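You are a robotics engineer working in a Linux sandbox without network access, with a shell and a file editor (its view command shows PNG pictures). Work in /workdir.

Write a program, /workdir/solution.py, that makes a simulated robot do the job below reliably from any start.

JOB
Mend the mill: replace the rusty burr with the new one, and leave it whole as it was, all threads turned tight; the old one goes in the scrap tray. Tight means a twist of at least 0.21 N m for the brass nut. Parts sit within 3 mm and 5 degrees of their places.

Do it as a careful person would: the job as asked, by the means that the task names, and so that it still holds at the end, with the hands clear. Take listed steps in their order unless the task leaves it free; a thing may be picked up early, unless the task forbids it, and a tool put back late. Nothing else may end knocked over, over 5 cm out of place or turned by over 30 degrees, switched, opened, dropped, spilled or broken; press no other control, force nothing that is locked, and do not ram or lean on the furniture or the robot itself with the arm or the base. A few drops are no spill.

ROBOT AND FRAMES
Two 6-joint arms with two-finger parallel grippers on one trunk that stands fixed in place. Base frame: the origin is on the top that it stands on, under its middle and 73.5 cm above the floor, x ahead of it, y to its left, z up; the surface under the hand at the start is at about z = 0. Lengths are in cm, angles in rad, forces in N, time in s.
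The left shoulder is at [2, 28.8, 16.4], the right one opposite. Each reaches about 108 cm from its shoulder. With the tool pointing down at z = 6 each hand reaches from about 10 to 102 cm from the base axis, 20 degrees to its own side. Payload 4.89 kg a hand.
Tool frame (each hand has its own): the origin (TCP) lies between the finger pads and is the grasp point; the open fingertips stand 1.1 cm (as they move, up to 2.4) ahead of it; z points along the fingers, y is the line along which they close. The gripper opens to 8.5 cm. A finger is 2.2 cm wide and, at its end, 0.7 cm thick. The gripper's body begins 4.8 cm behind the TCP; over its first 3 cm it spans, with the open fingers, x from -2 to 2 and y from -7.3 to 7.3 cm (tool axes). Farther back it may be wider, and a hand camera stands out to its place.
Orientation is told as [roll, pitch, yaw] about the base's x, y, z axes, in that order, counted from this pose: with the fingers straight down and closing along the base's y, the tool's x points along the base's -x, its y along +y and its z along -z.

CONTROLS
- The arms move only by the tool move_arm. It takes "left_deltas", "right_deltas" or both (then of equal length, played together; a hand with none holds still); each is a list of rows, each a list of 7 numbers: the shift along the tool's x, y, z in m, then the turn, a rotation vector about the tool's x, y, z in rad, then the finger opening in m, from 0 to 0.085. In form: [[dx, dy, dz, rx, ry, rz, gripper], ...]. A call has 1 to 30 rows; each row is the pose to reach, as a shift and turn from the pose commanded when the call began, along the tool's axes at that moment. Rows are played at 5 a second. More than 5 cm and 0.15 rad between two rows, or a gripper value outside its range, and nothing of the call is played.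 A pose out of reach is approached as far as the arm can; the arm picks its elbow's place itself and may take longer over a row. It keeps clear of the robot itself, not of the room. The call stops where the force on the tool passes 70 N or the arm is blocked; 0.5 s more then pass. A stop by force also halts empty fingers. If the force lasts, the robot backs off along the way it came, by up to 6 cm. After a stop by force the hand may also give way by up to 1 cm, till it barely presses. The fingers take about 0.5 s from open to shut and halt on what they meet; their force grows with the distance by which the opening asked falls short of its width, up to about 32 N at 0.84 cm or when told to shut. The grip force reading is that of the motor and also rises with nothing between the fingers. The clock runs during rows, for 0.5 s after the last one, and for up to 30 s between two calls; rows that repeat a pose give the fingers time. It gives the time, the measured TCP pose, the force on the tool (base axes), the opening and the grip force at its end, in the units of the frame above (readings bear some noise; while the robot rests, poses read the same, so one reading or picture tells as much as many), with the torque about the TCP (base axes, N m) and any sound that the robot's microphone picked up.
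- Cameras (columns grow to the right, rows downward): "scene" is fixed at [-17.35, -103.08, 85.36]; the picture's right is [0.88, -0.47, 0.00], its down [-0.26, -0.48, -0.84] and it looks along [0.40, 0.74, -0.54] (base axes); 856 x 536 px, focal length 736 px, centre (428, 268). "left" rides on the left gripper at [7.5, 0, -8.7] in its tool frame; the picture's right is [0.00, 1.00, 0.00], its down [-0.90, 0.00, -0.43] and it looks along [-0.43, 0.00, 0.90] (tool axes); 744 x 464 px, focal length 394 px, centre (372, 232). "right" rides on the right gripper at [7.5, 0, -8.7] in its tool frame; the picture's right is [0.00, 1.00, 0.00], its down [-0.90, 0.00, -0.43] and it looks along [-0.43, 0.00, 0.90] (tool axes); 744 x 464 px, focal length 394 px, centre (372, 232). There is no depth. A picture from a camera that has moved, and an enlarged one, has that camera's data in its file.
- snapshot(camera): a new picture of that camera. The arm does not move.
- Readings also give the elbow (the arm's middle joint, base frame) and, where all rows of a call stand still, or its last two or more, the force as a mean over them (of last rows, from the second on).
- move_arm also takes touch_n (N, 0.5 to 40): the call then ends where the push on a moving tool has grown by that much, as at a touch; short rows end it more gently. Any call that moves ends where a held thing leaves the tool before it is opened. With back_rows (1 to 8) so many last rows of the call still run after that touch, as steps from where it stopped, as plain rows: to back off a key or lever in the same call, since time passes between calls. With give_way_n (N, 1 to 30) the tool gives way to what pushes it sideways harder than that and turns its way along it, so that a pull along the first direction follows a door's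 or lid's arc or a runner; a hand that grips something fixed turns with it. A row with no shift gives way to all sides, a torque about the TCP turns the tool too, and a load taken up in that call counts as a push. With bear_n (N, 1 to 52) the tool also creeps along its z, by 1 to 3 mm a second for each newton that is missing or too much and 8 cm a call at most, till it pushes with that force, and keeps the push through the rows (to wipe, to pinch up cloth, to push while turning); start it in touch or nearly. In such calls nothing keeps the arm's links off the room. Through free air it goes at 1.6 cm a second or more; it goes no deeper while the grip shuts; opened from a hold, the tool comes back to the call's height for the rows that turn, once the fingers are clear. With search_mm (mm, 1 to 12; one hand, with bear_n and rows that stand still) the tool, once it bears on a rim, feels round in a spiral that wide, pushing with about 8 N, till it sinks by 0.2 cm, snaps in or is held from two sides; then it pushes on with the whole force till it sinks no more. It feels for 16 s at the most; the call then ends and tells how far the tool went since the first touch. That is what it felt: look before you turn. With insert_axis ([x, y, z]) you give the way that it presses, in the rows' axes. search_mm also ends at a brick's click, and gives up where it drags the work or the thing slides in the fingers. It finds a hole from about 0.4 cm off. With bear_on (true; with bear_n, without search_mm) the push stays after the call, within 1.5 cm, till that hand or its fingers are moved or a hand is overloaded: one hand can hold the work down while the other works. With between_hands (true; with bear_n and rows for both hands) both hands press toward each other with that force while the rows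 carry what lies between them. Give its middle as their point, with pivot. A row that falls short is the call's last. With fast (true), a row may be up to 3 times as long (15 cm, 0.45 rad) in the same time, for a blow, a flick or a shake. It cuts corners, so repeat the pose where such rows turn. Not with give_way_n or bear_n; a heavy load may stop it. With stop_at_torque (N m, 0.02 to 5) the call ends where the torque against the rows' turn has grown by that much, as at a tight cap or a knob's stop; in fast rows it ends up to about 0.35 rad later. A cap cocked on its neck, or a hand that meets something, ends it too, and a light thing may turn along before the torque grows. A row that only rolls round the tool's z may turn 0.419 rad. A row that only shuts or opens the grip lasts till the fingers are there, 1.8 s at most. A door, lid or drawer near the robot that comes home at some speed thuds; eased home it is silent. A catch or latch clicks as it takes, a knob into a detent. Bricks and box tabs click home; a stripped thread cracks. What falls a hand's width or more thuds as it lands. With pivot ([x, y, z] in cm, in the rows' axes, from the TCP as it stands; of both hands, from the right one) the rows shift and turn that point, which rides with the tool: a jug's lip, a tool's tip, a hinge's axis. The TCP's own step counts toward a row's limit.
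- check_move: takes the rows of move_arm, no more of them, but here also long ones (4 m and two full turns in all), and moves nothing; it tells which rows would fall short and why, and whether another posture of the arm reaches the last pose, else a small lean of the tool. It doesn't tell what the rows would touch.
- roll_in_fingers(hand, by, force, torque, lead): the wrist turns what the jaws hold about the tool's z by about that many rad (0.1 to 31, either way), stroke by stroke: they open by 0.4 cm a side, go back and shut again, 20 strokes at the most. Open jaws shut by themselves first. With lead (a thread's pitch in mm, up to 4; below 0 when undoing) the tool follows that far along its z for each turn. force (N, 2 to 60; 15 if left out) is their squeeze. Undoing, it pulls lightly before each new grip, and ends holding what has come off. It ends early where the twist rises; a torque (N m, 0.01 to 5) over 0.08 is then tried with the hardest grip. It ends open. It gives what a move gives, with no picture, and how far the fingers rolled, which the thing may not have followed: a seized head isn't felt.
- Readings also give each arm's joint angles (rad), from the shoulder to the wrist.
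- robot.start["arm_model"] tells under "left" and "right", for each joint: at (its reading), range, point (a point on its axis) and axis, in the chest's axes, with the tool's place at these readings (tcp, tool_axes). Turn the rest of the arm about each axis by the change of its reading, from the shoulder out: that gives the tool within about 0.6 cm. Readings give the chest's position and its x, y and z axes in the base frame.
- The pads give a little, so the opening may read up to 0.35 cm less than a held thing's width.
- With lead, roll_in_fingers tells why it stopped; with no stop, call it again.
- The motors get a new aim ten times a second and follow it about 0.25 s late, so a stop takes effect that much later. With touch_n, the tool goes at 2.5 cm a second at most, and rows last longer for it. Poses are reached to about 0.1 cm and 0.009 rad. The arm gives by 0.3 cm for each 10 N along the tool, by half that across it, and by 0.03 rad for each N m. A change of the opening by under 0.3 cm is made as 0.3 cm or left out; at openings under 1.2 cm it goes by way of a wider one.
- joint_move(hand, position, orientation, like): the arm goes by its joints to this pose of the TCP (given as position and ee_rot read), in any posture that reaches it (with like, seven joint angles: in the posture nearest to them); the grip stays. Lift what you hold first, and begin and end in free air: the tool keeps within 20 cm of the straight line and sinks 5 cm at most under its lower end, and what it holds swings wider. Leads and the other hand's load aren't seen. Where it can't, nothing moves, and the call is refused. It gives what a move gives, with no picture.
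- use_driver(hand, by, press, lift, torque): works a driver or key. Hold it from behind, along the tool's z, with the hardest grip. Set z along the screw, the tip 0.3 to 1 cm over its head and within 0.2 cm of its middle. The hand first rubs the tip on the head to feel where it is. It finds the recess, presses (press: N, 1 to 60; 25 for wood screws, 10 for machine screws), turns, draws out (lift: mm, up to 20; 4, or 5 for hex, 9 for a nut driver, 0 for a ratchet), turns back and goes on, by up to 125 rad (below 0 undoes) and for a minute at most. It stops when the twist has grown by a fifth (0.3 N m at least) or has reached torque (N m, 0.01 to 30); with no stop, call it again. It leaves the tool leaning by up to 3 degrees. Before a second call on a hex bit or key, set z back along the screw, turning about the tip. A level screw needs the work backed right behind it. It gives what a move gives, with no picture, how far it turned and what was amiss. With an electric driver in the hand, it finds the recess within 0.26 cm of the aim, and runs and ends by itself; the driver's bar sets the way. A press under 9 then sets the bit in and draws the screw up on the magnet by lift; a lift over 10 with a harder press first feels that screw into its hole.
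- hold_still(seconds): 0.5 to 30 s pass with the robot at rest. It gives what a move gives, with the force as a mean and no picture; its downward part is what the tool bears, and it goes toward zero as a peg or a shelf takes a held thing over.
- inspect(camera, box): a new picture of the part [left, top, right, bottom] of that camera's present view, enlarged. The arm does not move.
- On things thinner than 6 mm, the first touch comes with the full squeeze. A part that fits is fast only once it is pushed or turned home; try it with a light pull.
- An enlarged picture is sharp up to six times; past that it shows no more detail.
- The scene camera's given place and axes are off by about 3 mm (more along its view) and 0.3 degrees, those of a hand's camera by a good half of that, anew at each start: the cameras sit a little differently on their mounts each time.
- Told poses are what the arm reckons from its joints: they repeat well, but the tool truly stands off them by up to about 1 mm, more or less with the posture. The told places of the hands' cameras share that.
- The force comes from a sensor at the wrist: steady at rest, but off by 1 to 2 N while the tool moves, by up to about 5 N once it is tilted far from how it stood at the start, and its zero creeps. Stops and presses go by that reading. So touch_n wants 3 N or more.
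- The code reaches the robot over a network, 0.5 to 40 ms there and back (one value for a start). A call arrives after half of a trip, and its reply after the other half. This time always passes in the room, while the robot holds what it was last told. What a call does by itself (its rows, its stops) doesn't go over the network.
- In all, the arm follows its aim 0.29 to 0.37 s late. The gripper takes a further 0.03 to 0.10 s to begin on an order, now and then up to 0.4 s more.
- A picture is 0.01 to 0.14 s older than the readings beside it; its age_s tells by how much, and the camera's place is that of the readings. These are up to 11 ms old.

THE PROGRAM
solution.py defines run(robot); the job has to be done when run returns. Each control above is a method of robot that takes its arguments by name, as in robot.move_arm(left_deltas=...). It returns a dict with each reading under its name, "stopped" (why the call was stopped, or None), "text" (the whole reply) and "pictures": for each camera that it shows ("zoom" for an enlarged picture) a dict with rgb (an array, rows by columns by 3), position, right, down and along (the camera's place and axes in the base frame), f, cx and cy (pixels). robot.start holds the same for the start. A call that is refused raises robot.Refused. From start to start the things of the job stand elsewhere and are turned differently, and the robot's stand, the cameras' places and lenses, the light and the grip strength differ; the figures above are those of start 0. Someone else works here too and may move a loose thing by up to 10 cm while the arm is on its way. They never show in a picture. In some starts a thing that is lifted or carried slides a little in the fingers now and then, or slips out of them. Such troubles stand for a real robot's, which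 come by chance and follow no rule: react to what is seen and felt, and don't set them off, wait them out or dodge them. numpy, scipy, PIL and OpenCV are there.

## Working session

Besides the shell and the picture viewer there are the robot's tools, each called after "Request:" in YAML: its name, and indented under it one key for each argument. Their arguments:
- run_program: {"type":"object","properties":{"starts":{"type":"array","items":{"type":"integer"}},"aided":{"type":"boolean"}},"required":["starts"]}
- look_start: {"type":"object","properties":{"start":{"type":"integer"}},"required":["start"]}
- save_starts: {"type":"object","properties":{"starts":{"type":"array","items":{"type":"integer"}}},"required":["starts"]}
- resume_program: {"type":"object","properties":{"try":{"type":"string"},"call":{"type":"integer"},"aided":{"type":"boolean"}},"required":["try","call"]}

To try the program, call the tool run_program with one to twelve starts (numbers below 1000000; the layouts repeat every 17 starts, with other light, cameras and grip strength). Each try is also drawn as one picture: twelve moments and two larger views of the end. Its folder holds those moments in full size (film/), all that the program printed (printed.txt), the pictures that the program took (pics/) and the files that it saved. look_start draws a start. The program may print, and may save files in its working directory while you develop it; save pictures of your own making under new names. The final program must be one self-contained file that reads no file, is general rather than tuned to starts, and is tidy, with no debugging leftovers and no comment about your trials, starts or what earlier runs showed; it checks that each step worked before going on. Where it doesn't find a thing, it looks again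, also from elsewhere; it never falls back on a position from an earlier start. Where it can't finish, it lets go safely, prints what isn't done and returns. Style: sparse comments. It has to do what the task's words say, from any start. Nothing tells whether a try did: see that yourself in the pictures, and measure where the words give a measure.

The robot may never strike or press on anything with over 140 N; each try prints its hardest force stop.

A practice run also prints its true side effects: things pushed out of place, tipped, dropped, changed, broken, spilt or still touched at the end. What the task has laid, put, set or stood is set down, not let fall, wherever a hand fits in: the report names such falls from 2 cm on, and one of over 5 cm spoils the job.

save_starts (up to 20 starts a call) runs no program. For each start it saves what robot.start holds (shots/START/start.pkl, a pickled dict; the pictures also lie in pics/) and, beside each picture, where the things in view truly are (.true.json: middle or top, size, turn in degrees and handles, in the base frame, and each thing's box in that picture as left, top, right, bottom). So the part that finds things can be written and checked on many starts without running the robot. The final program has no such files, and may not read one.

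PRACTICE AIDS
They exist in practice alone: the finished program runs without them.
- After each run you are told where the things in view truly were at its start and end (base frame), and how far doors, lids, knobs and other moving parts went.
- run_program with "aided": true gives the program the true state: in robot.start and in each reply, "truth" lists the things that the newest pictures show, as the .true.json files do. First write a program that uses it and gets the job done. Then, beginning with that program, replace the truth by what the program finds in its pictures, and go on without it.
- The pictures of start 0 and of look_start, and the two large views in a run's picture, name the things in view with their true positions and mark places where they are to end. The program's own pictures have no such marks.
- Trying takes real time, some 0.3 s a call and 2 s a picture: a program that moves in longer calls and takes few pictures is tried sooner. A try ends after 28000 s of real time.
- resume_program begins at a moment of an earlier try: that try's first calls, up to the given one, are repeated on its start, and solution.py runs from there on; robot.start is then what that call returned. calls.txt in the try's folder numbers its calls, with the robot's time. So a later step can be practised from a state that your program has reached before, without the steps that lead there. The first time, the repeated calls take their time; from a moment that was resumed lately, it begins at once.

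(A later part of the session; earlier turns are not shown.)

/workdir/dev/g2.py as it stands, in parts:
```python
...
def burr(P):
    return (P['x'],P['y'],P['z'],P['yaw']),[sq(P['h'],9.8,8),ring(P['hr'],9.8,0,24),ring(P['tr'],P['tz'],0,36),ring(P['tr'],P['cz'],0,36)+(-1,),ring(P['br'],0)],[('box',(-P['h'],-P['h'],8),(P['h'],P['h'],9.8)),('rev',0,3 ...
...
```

View /workdir/pics/b.png

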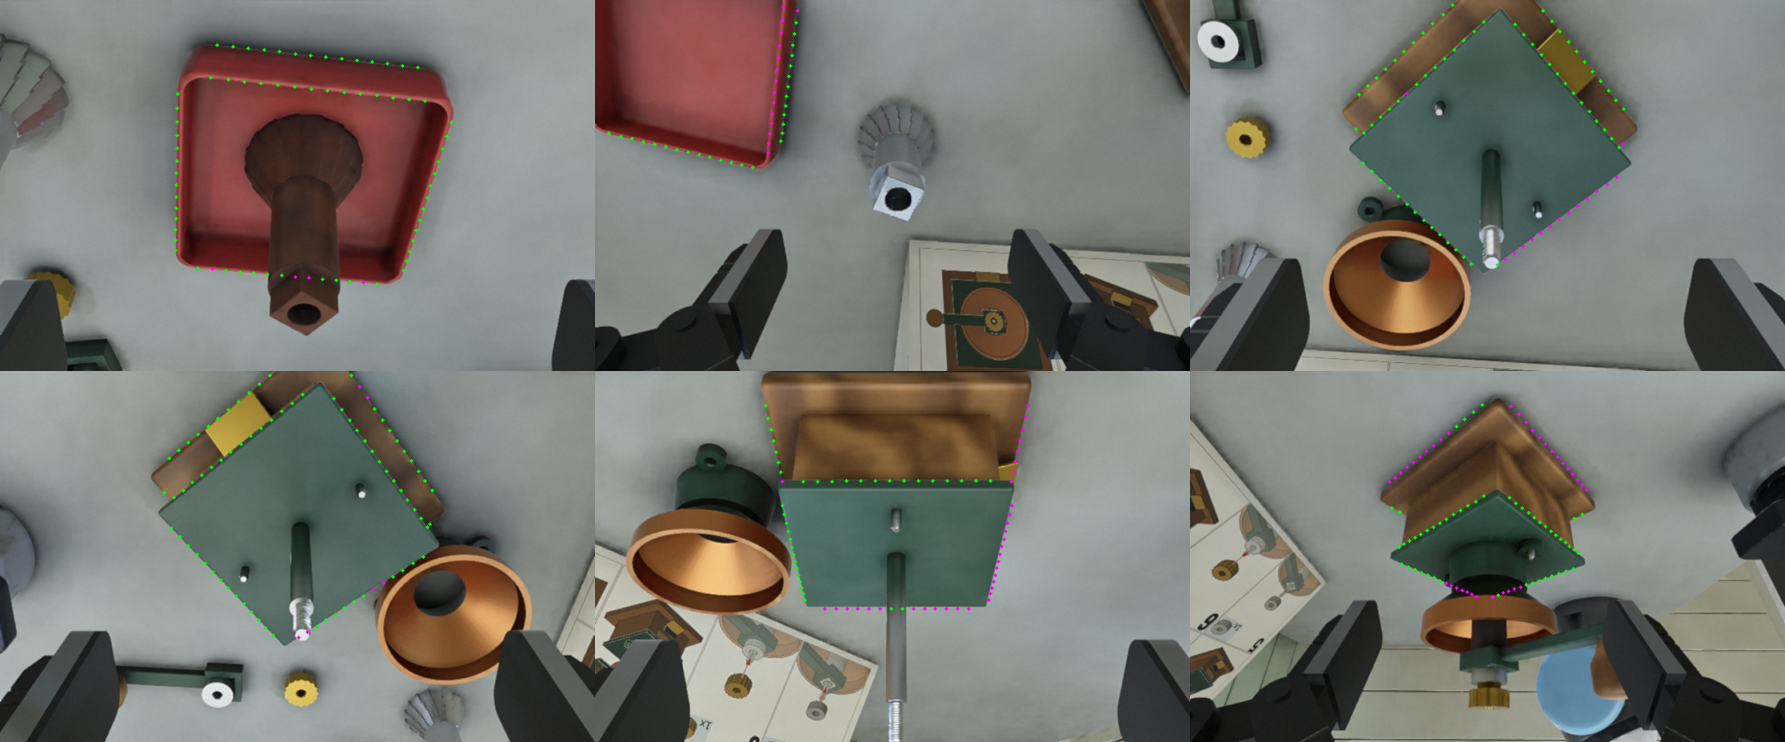

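```bash
mkdir -p /workdir/src; cd /workdir; cat > src/a_vision.py <<'EOF'
"""Replace the mill's burr. Lengths are in cm, angles in rad, poses in the base frame.

The right hand does all the work. Every part is located by fitting its edge model to
pictures of the hand camera, both where it rests and while it is held.
"""
import itertools

import cv2
import numpy as np
from scipy.ndimage import distance_transform_edt
from scipy.spatial.transform import Rotation

PI = np.pi
UP = np.array([0.0, 0.0, 1.0])


# ---------------------------------------------------------------- geometry

def wrap(angle, period=2 * PI):
    return (angle + period / 2) % period - period / 2


def unit(v):
    return v / np.maximum(np.linalg.norm(v, axis=-1, keepdims=True), 1e-9)


def turn(rotvec):
    return cv2.Rodrigues(np.asarray(rotvec, float))[0]


def heading(yaw):
    return np.stack([np.cos(yaw), np.sin(yaw), np.zeros_like(yaw)], -1)


def steps(half, step):
    count = int(np.ceil(half / step - 1e-6))
    return np.arange(-count, count + 1) * step


def grid(*axes):
    return np.stack(np.meshgrid(*axes, indexing="ij"), -1).reshape(-1, len(axes)).astype(float)


class Pose:
    def __init__(self, p=(0, 0, 0), R=np.eye(3)):
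        self.p, self.R = np.array(p, float), np.array(R, float)

    def __matmul__(self, other):
        return Pose(self(other.p), self.R @ other.R)

    def __call__(self, points):
        return np.asarray(points) @ self.R.T + self.p

    @property
    def inverse(self):
        return Pose(-self.R.T @ self.p, self.R.T)

    @property
    def yaw(self):
        return np.arctan2(self.R[1, 0] - self.R[0, 1], self.R[0, 0] + self.R[1, 1])

    @property
    def tilt(self):
        return np.arccos(np.clip(self.R[2, 2], -1, 1))

    def shifted(self, shift):
        return Pose(self.p + shift, self.R)

    def raised(self, height):
        return self.shifted(height * UP)

    def at_height(self, z):
        return self.raised(z - self.p[2])

    def spun(self, angle):
        return self @ upright(yaw=angle)


def upright(p=(0, 0, 0), yaw=0.0, pitch=0.0):
    return Pose(p, turn(yaw * UP) @ turn([0, pitch, 0]))


# ---------------------------------------------------------------- part models
# An edge point holds its place, its tangent and the normals of the two faces beside it;
# it shows where just one of these faces the camera. Creases are made to show always.

TOP, CREASE, BOTTOM = 1, 0, -1


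def edge(points, tangents, kind):
    tangents = unit(tangents)
    cap = np.tile(UP * (kind or 1), (len(points), 1))
    return np.hstack([points, tangents, cap, np.cross(tangents, UP) if kind else -cap])


def ring(radius, z, count, kind=CREASE, x=0.0):
    out = heading(np.arange(count) * 2 * PI / count)
    return edge(radius * out + [x, 0, z], np.cross(UP, out), kind)


def line(start, end, count, kind=CREASE):
    span = np.subtract(end, start)
    return edge(start + np.linspace(0.12, 0.88, count)[:, None] * span, np.tile(span, (count, 1)), kind)


def square(half, z, count, kind=CREASE):
    corners = [(half, half, z), (-half, half, z), (-half, -half, z), (half, -half, z)]
    return np.vstack([line(corners[i - 1], corners[i], count, kind) for i in range(4)])


def flutes(radius, depth, number, z):
    a = np.arange(number * 6) * 2 * PI / (number * 6)
    r, out = (radius + depth * np.cos(number * a))[:, None], heading(a)
    return edge(r * out + z * UP, r * np.cross(UP, out) - (depth * number * np.sin(number * a))[:, None] * out, CREASE)


def wall(r0, r1, z0, z1, count, x=0.0):
    """The outline of a cone or cylinder, from whichever side it is seen."""
    a, t = grid(np.arange(60) * PI / 30, np.linspace(0.1, 0.9, count)).T
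    along = (r1 - r0) * heading(a) + (z1 - z0) * UP
    faces = [(z1 - z0) * heading(a + side * PI / 60) + (r0 - r1) * UP for side in (-1, 1)]
    return np.hstack([r0 * heading(a) + [x, 0, z0] + t[:, None] * along, unit(along), *faces])


class Solid:
    """A box or, with radii (outer and inner, at foot and top), the ring that fills that box."""

    def __init__(self, low, high, radii=None):
        self.low, self.high, self.radii = np.minimum(low, high), np.maximum(low, high), radii

    def holds(self, points, skin):
        if self.radii is None:
            return np.ones(points.shape[:-1], bool)
        t = (points[..., 2] - self.low[2]) / (self.high[2] - self.low[2])
        r = np.linalg.norm(points[..., :2] - (self.low + self.high)[:2] / 2, axis=-1)
        out0, out1, in0, in1 = self.radii
        return (r < out0 + t * (out1 - out0) - skin) & (r > in0 + t * (in1 - in0) + (skin if in0 else -1))

    def hides(self, points, eye, skin=0.05):
        ray = eye - points + 1e-9
        a, b = (self.low + skin - points) / ray, (self.high - skin - points) / ray
        enter, leave = np.maximum(np.minimum(a, b).max(1), 0), np.minimum(np.maximum(a, b).min(1), 1)
        hit = enter < leave
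        if self.radii is not None and hit.any():
            t = np.linspace(enter[hit], leave[hit], 12, axis=1)[..., None]
            hit[hit] = self.holds(points[hit, None] + t * ray[hit, None], skin).any(1)
        return hit

    def samples(self, step=0.7):
        points = grid(*[np.linspace(a, b, int((b - a) / step) + 2) for a, b in zip(self.low, self.high)])
        return points[self.holds(points, -0.2)]


def block(half, z0, z1):
    return Solid((-half, -half, z0), (half, half, z1))


def lathe(r0, r1, z0, z1, bore=(0, 0), x=0.0):
    r = max(r0, r1)
    return Solid((x - r, -r, z0), (x + r, r, z1), (r0, r1, *bore))


class Shape:
    """Round edges do not depend on the part's yaw; keyed ones repeat with its period."""

    def __init__(self, round_edges, keyed_edges, period, solids, patch):
        self.edges = np.vstack(round_edges + keyed_edges)
        self.keyed = np.arange(len(self.edges)) >= sum(map(len, round_edges))
        self.period, self.solids, self.patch = period, solids, patch[:, :3]
        self.bulk = np.vstack([solid.samples() for solid in solids])
        self.radius = np.linalg.norm(self.bulk[:, :2], axis=1).max()
        self.height = max(solid.high[2] for solid in solids)
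        self.middle = (self.bulk.min(0) + self.bulk.max(0)) / 2


PLATE_Z, SHOULDER_Z, STUD_Z = 8.5, 18.4, 20.7
EAR_X = (-4.7, 4.7)

BASE = Shape(
    [ring(0.3, STUD_Z, 16), ring(0.59, SHOULDER_Z, 20, TOP)],
    [square(6.56, 8.46, 14, TOP), square(6.58, 7.8, 14, BOTTOM)] + [ring(0.18, 9.95, 8, x=x) for x in EAR_X],
    PI / 2,
    [block(8.15, 0, 1.4), block(6, 1.4, 7.8), block(6.56, 7.8, 8.46), lathe(0.6, 0.6, PLATE_Z, SHOULDER_Z),
     lathe(0.4, 0.4, SHOULDER_Z, STUD_Z - 0.15)],
    square(6.0, PLATE_Z, 8))
BURR = Shape(
    [ring(0.68, 9.8, 28), ring(1.5, 8.45, 36), ring(1.5, 3.0, 36), ring(2.95, 0.03, 40), wall(1.5, 1.5, 3.0, 8.45, 10),
     wall(2.95, 1.6, 0, 3.0, 5)],
    [square(0.97, 9.78, 8)],
    PI / 2,
    [lathe(2.9, 1.5, 0, 3.0), lathe(1.5, 1.5, 3.0, 8.45), block(0.97, 8.45, 9.78)],
    np.vstack([ring(1.52, z, 12) for z in (4, 5.5, 7)] + [ring(0.85, 9.82, 12)]))
HOPPER = Shape(
    [ring(5.6, 7.4, 56), ring(5.18, 7.4, 56), ring(5.18, 5.85, 48), ring(5.6, 5.8, 48, BOTTOM), ring(2.1, 3.0, 28),
     ring(3.78, 0, 36, BOTTOM)],
    [e for x in EAR_X for e in (ring(1.02, 0.84, 24, TOP, x), ring(1.02, 0, 24, BOTTOM, x), ring(0.45, 0.84, 14, x=x))],
    PI,
    [lathe(5.6, 5.6, 5.8, 7.4, (5.18, 5.18)), lathe(2.5, 5.6, 3.0, 5.85, (2.1, 5.18)),
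     lathe(3.78, 3.6, 0, 2.9, (3.3, 2.3))] + [lathe(1.02, 1.02, 0, 0.84, (0.42, 0.42), x) for x in EAR_X],
    ring(5.39, 7.42, 32))
CRANK = Shape(
    [],
    [square(1.68, 1.37, 8, TOP), square(1.68, 0.03, 8, BOTTOM), square(1.09, 1.39, 6), wall(1.38, 1.38, 2.5, 3.8, 3, 9.8),
     ring(1.35, 3.95, 24, TOP, 9.8)]
    + [line(*[(x, side * 0.78, z) for x in (5.2 + 3.4 * side, 5.2 - 3.4 * side)], 16, kind)
       for side in (-1, 1) for z, kind in ((0.8, TOP), (0.1, BOTTOM))],
    2 * PI,
    [Solid((-1.68, side * 1.09, 0), (1.68, side * 1.68, 1.38)) for side in (-1, 1)]
    + [Solid((side * 1.09, -1.68, 0), (side * 1.68, 1.68, 1.38)) for side in (-1, 1)]
    + [Solid((1.6, -0.78, 0.1), (10.6, 0.78, 0.8)), lathe(0.6, 1.38, 0.8, 2.4, x=9.8), lathe(1.38, 1.35, 2.4, 4.0, x=9.8)],
    np.vstack([line((2, 0, 0.82), (8, 0, 0.82), 12), square(1.4, 1.4, 3)]))
SPACER = Shape(
    [ring(1.405, 0.9, 56), ring(0.51, 0.9, 24), ring(1.405, 0, 36, BOTTOM)], [], 0,
    [lathe(1.4, 1.4, 0, 0.9, (0.45, 0.45))],
    ring(0.95, 0.92, 16))
NUT = Shape(
    [ring(1.5, 1.7, 32), ring(0.49, 1.7, 16)], [flutes(1.495, 0.065, 16, 1.7)], PI / 8,
    [lathe(1.44, 1.44, 0, 1.7, (0.45, 0.45))],
    ring(1.0, 1.72, 16))
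TRAY = Shape(
    [], [square(6.0, 2.8, 10, TOP), square(5.8, 0, 10, BOTTOM), square(5.74, 2.8, 10, BOTTOM)], PI / 2,
    [Solid((-6, side * 5.7, 0), (6, side * 6, 2.8)) for side in (-1, 1)]
    + [Solid((side * 5.7, -6, 0), (side * 6, 6, 2.8)) for side in (-1, 1)] + [block(5.8, 0, 0.4)],
    square(4.2, 0.42, 5))

# Hue in degrees and saturation, each from and to.
GREEN, COPPER, BRASS = (90, 200, 0.12, 1), (10, 42, 0.35, 1), (33, 65, 0.4, 1)
RED, RUST, STEEL = (-25, 15, 0.35, 1), (-25, 35, 0.25, 1), (-60, 300, 0, 0.27)


class Body:
    def __init__(self, name, shape, colour, pose=None):
        self.name, self.shape, self.colour, self.pose = name, shape, colour, pose


# ---------------------------------------------------------------- seeing
# The hand frame is the tool frame turned over, so that its z is up while the fingers point down.

TOOL_AXES = np.diag([-1.0, 1.0, -1.0])
CAMERA_PITCH = 0.4449
CAMERA = Pose((-7.51, 0, 8.73), turn([0, -CAMERA_PITCH, 0]) @ [[0, 1, 0], [1, 0, 0], [0, 0, -1]])
FOCAL, WIDTH, HEIGHT = 394.3, 744, 464


def finger_reach(opening):
    return np.sqrt(5.715 ** 2 - (opening / 2 - 0.6) ** 2) - 3.33


def finger_solids(opening):
    tip, y = -finger_reach(opening), opening / 2
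    boxes = [((-1.2, y, tip - 0.1), (1.2, y + 0.9, tip + 3.9)), ((-1.0, y + 0.7, tip + 0.3), (1.0, y + 2.3, tip + 4)),
             ((-1.7, y, tip + 3.5), (1.7, 7.5, 9))]
    return [Solid(np.multiply(a, (1, side, 1)), np.multiply(b, (1, side, 1))) for a, b in boxes for side in (-1, 1)]


class View:
    """A picture with the hand's pose. The mount's error is an array shared by all views."""

    def __init__(self, picture, hand, opening, mount_error):
        self.rgb = np.asarray(picture["rgb"], np.float32)
        self.f, self.centre = picture["f"], np.array([picture["cx"], picture["cy"]]) - 0.5
        self.hand, self.mount_error = hand, mount_error
        self.fingers = finger_solids(opening)
        self.slopes = self.gradients(self.rgb)
        self.noise = max(0.6, float(np.median(np.linalg.norm(self.slopes[0][::4, ::4], axis=2))))
        self.fields = {}

    @staticmethod
    def gradients(image):
        smooth = cv2.GaussianBlur(image, (0, 0), 0.8)
        return [cv2.Sobel(smooth, cv2.CV_32F, dx, 1 - dx, scale=1 / 8) for dx in (1, 0)]

    def camera(self, extra=0.0):
        error = self.mount_error + extra
        return self.hand @ Pose(CAMERA.p + error[:3], turn(error[3:]) @ CAMERA.R)

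    def project(self, points, extra=0.0):
        seen = self.camera(extra).inverse(points)
        return self.centre + self.f * seen[..., :2] / np.maximum(seen[..., 2:], 0.1)

    def scale(self, point):
        return self.f / max(self.camera().inverse(point)[2], 1.0)

    def shows(self, points, occluders):
        eye, pixels = self.camera().p, self.project(points)
        clear = ((pixels > 3) & (pixels < np.array(self.rgb.shape[1::-1]) - 4)).all(1)
        for solids, pose in [(self.fingers, self.hand), *occluders]:
            local, local_eye = pose.inverse(points), pose.inverse(eye)
            for solid in solids:
                if clear.any():
                    clear[clear] = ~solid.hides(local[clear], local_eye)
        return clear

    def outline(self, shape, pose, others, rough=False):
        """The shape's visible edge points, in its own frame, and their normals in the picture."""
        edges = shape.edges[~shape.keyed] if rough else shape.edges
        sight = pose.inverse(self.camera().p) - edges[:, :3]
        edges = edges[(sight * edges[:, 6:9]).sum(1) * (sight * edges[:, 9:]).sum(1) <= 0]
        edges = edges[self.shows(pose(edges[:, :3]), [(shape.solids, pose), *others])]
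        along = unit(self.project(pose(edges[:, :3] + 0.01 * edges[:, 3:6])) - self.project(pose(edges[:, :3])))
        return edges[:, :3], along[:, ::-1] * (-1, 1)

    @staticmethod
    def sample(image, pixels):
        pixels = pixels.astype(np.float32)
        return cv2.remap(image, pixels[..., 0], pixels[..., 1], cv2.INTER_LINEAR)

    def edge_offsets(self, pixels, normals, reach):
        """How far along each normal the likeliest edge lies; nan where there is none."""
        offsets = steps(reach + 1, 1.0)
        across = pixels[:, None] + normals[:, None] * offsets[:, None]
        sideways = normals[:, None, ::-1] * (-1, 1)
        slope = sum(self.sample(self.slopes[axis], across + shift * sideways) * normals[:, axis, None, None]
                    for axis in (0, 1) for shift in (-1.5, 0, 1.5))
        strength = np.linalg.norm(slope, axis=2) / 3
        before, here, after = strength[:, :-2], strength[:, 1:-1], strength[:, 2:]
        peaks = (here >= before) & (here > after) & (here > 2.5 * self.noise)
        merit = peaks * np.sqrt(here) * np.exp(-1.2 * (offsets[1:-1] / reach) ** 2)
        best = np.arange(len(pixels)), merit.argmax(1)
        fraction = 0.5 * (before - after)[best] / np.minimum((before + after - 2 * here)[best], -1e-6)
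        return np.where(merit[best] > 0, offsets[1:-1][best[1]] + fraction, np.nan)

    def edge_match(self, pixels, normals, tolerance):
        """Near 1 where an edge with that normal lies within so many pixels, near 0 in clutter."""
        level = max(0, round(2 * np.log2(tolerance / 2)))
        shrink = 2 ** (-level / 2)
        if level not in self.fields:
            gx, gy = self.gradients(cv2.resize(self.rgb, None, fx=shrink, fy=shrink, interpolation=cv2.INTER_AREA))
            xx, yy, xy = (gx * gx).sum(2), (gy * gy).sum(2), (gx * gy).sum(2)
            field = np.dstack([xx - yy, 2 * xy]) / (xx + yy + 25)[..., None]
            self.fields[level] = cv2.GaussianBlur(field, (0, 0), 0.8)
        doubled = np.c_[normals[:, 0] ** 2 - normals[:, 1] ** 2, 2 * normals[:, 0] * normals[:, 1]]
        return (self.sample(self.fields[level], (pixels + 0.5) * shrink - 0.5) * doubled).sum(2)


def occluders(bodies):
    return [(body.shape.solids, body.pose) for body in bodies]


def search(views, shape, poses, shifts, step, others=(), rough=False):
    """For each pose, the best of its shifts; as (score, pose), the best first."""
    found, others = [], occluders(others)
    for pose in poses:
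        total, count = np.zeros(len(shifts)), 20
        for view in views:
            points, normals = view.outline(shape, pose, others, rough)
            if len(points):
                pixels = view.project(pose(points) + shifts[:, None])
                total += view.edge_match(pixels, normals, step * view.scale(pose(shape.middle))).sum(1)
                count += len(points)
        found.append((total.max() / count, pose.shifted(shifts[total.argmax()])))
    return sorted(found, key=lambda item: -item[0])


def colour_share(views, body, pose, others=()):
    """The share of the body's visible surface that has its colour."""
    points, hiding = pose(body.shape.patch), [(body.shape.solids, pose), *occluders(others)]
    colours = [view.sample(view.rgb, view.project(points)[None])[0][view.shows(points, hiding)] for view in views]
    colours = np.vstack(colours)
    if len(colours) < 4:
        return 1.0
    hue, saturation, _ = cv2.cvtColor(colours[None] / 255, cv2.COLOR_RGB2HSV)[0].T
    hue, (low, high, dull, vivid) = (hue + 60) % 360 - 60, body.colour
    return np.mean((hue >= low) & (hue <= high) & (saturation >= dull) & (saturation <= vivid))


# How far a fit may stray from its first guess: shifts along, and turns about, the base axes.
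RESTING = (0.5, 0.5, 0.004, 0.0002, 0.0002, 0.1)
FREE = (0.5, 0.5, 0.5, 0.1, 0.1, 0.1)


def fit(views, items, others=(), reaches=(0.15, 0.08, 0.05, 0.04), calibrate=False):
    """Fits (shape, pose, spread) items to the pictures' edges, and the camera's mount if asked.

    Returns (share of the edge points that were matched, pose) for each item.
    """
    spread = np.concatenate([item[2] for item in items] + [[0.2] * 3 + [0.003] * 3] * calibrate)
    x, others = np.zeros(len(spread)), occluders(others)

    def placed(x, i):
        shape, pose, _ = items[i]
        rotation, pivot = turn(x[6 * i + 3:6 * i + 6]), pose(shape.middle)
        return Pose(pivot + rotation @ (pose.p - pivot) + x[6 * i:6 * i + 3], rotation @ pose.R)

    def misses(x, match):
        view, i, points, targets, normals, noise = match
        return ((view.project(placed(x, i)(points), x[-6:] * calibrate) - targets) * normals).sum(1) / noise

    for reach in reaches:
        matches, visible = [], np.full(len(items), 10.0)
        for view, i in itertools.product(views, range(len(items))):
            shape, pose = items[i][0], placed(x, i)
            hiding = others + [(items[j][0].solids, placed(x, j)) for j in range(len(items)) if j != i]
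            points, normals = view.outline(shape, pose, hiding)
            if len(points):
                scale, pixels = view.scale(pose(shape.middle)), view.project(pose(points), x[-6:] * calibrate)
                offsets = view.edge_offsets(pixels, normals, max(2.5, reach * scale))
                ok = ~np.isnan(offsets)
                targets = (pixels + normals * offsets[:, None])[ok]
                matches.append((view, i, points[ok], targets, normals[ok], np.hypot(0.6, 0.015 * scale)))
                visible[i] += len(points)
        for _ in range(4):
            normal, right = np.diag(spread ** -2.0), -x / spread ** 2
            for match in matches:
                miss, slopes = misses(x, match), np.zeros((len(match[2]), len(x)))
                for k in [*range(6 * match[1], 6 * match[1] + 6), *range(6 * len(items), len(x))]:
                    slopes[:, k] = (misses(x + 1e-4 * np.eye(len(x))[k], match) - miss) / 1e-4
                weighted = slopes.T * 0.3 / (1 + (miss * 0.04 / reach) ** 2)
                normal, right = normal + weighted @ slopes, right - weighted @ miss
            x = x + np.linalg.solve(normal, right)
    matched = np.zeros(len(items))
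    for match in matches:
        matched[match[1]] += np.sum(np.abs(misses(x, match)) < 2)
    if calibrate:
        views[0].mount_error += x[-6:]
    return [(matched[i] / visible[i], placed(x, i)) for i in range(len(items))]


EOF
cat > dev/draw.py <<'EOF'
def overlay(view, bodies, others=(), size=(595,371), text=''):
    im=np.clip(view.rgb,0,255).astype(np.uint8).copy()
    for shape,pose in bodies:
        pts,n=view.outline(shape,pose,list(others)+[(s.solids,p) for s,p in bodies if p is not pose])
        if not len(pts): continue
        px=view.project(pose(pts)); sc=view.scale(pose(shape.middle)); off=view.edge_offsets(px,n,max(2.5,.04*sc))
        good=np.abs(np.nan_to_num(off,nan=99))<2*np.hypot(.6,.015*sc)
        for q,g in zip(px,good): cv2.circle(im,(int(round(q[0]*8)),int(round(q[1]*8))),14 if sc>20 else 7,(0,255,0) if g else (255,0,255),-1,cv2.LINE_AA,3)
    im=cv2.resize(im,size,interpolation=cv2.INTER_AREA)
    cv2.putText(im,text,(3,14),cv2.FONT_HERSHEY_SIMPLEX,.45,(255,255,0),1,cv2.LINE_AA)
    return im
def sheet(ims,path,cols=3):
    ims=list(ims)
    while len(ims)%cols: ims.append(ims[0]*0)
    cv2.imwrite(path,np.vstack([np.hstack(ims[i:i+cols]) for i in range(0,len(ims),cols)])[...,::-1])
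EOF
cat > dev/t1.py <<'EOF'
import pickle,json,time
from PIL import Image
exec(open('src/a_vision.py').read()); exec(open('dev/draw.py').read())
err=np.array([.28,-.154,0,-.0026,.0018,0])
def mk(p,w):
    cam=Pose(p['position'],Rotation.from_matrix(np.array([p['right'],p['down'],p['along']]).T).as_matrix())
    return View(p,cam@CAMERA.inverse,w,err)
def load(path,w):
    p=json.load(open(path[:-3]+'json')); p['rgb']=np.array(Image.open(path).convert('RGB')); return mk(p,w)
V=[mk(e['pic'],8.5) for e in pickle.load(open('dev/geo.pkl','rb'))]
ims=[]
def show(v,shape,pose,spread,others=()):
    t=time.time(); (q,p),=fit([v],[(shape,pose,spread)],others); rel=v.hand.inverse@p
    print(round(q,2),p.p.round(3),np.degrees([p.yaw,p.tilt]).round(2),'in hand',rel.p.round(3),'t',round(time.time()-t,2),'noise',v.noise)
    ims.append(overlay(v,[(shape,p)],occluders(others),text='%.2f'%q))
# global searches in the top view
top=V[24]
for name,shape,yaws,rough in (('burr',BURR,[0],True),('hopper',HOPPER,[0],True),('tray',TRAY,np.arange(9)*PI/18,False),('nut',NUT,[0],True)):
    t=time.time(); r=search([top],shape,[upright(c,y) for c in grid(np.arange(12,60,6),np.arange(-36,37,6),[0]) for y in yaws],grid(steps(3,.3),steps(3,.3),[0]),.3,rough=rough)
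    print(name,[(round(s,2),p.p[:2].round(1).tolist()) for s,p in r[:5]],round(time.time()-t,1))
v=load('runs/005_start0/pics/030_zoom.png',3.0)
r=search([v],NUT,[v.hand@upright((0,0,-2.4),y) for y in np.arange(6)*PI/48],grid(steps(.3,.05),steps(.3,.05),steps(.3,.1)),.05); print(r[0][0])
show(v,NUT,r[0][1],FREE)
v=load('runs/005_start0/pics/069_zoom.png',3.4)
r=search([v],SPACER,[v.hand@upright((0,0,-1.7),0,p) for p in steps(.15,.05)],grid(steps(.4,.08),steps(.3,.08),steps(.4,.1)),.08); print(r[0][0])
show(v,SPACER,r[0][1],FREE); sp=Body('',SPACER,0,fit([v],[(SPACER,r[0][1],FREE)])[0][1])
show(v,CRANK,v.hand@upright((-.1,0,-3.1),PI,.09),FREE,[sp])
v=load('runs/007_start0/pics/128_zoom.png',2.9); show(v,BURR,v.hand@upright((0,0,-10.0)),FREE)
v=load('runs/007_start0/pics/103_right.png',.57); show(v,HOPPER,v.hand@upright((-.25,5.25,-8.45),-.05),FREE)
show(V[14],BURR,upright((41.3,-14.6,0),1.18),RESTING)
sheet(ims,'pics/b.png')
EOF
python3 dev/t1.py
```

```text
burr [(np.float64(0.47), [27.9, -10.8]), (np.float64(0.44), [35.4, -28.2]), (np.float64(0.43), [41.4, -14.7]), (np.float64(0.39), [21.0, -11.1]), (np.float64(0.37), [21.0, -11.1])] 0.6
hopper [(np.float64(0.79), [38.4, 0.0]), (np.float64(0.55), [39.0, 0.0]), (np.float64(0.4), [33.6, -24.3]), (np.float64(0.38), [42.9, -24.6]), (np.float64(0.28), [53.7, -8.1])] 0.7
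tray [(np.float64(0.4), [35.1, -27.9]), (np.float64(0.39), [35.4, -27.9]), (np.float64(0.36), [35.4, -26.1]), (np.float64(0.33), [38.7, 0.3]), (np.float64(0.33), [55.5, -8.7])] 1.6
nut [(np.float64(0.61), [27.9, -12.0]), (np.float64(0.61), [20.4, -12.3]), (np.float64(0.4), [43.5, -16.8]), (np.float64(0.38), [10.5, -12.3]), (np.float64(0.34), [43.2, 0.6])] 0.2
0.5857349065469557
0.75 [26.503  7.017 23.011] [-158.07    0.42] in hand [ 0.122  0.013 -2.449] t 0.02 noise 0.6008676886558533
0.5974005558622554
0.88 [26.592  7.069 21.468] [41.76  4.76] in hand [ 0.015 -0.004 -1.671] t 0.01 noise 0.6183884739875793
0.74 [26.607  7.103 20.053] [-138.46    4.24] in hand [ 0.039  0.01  -3.086] t 0.01 noise 0.6183884739875793
0.75 [26.544  7.089 22.027] [42.41  0.34] in hand [-2.800e-02 -8.000e-03 -9.975e+00] t 0.02 noise 0.6456553936004639
0.54 [26.373  7.315 23.345] [38.87  1.12] in hand [-0.021  5.241 -8.616] t 0.02 noise 0.7714599370956421
0.86 [ 41.323 -14.646  -0.   ] [68.45  0.  ] in hand [  3.618  -0.05  -19.754] t 0.02 noise 0.6
```

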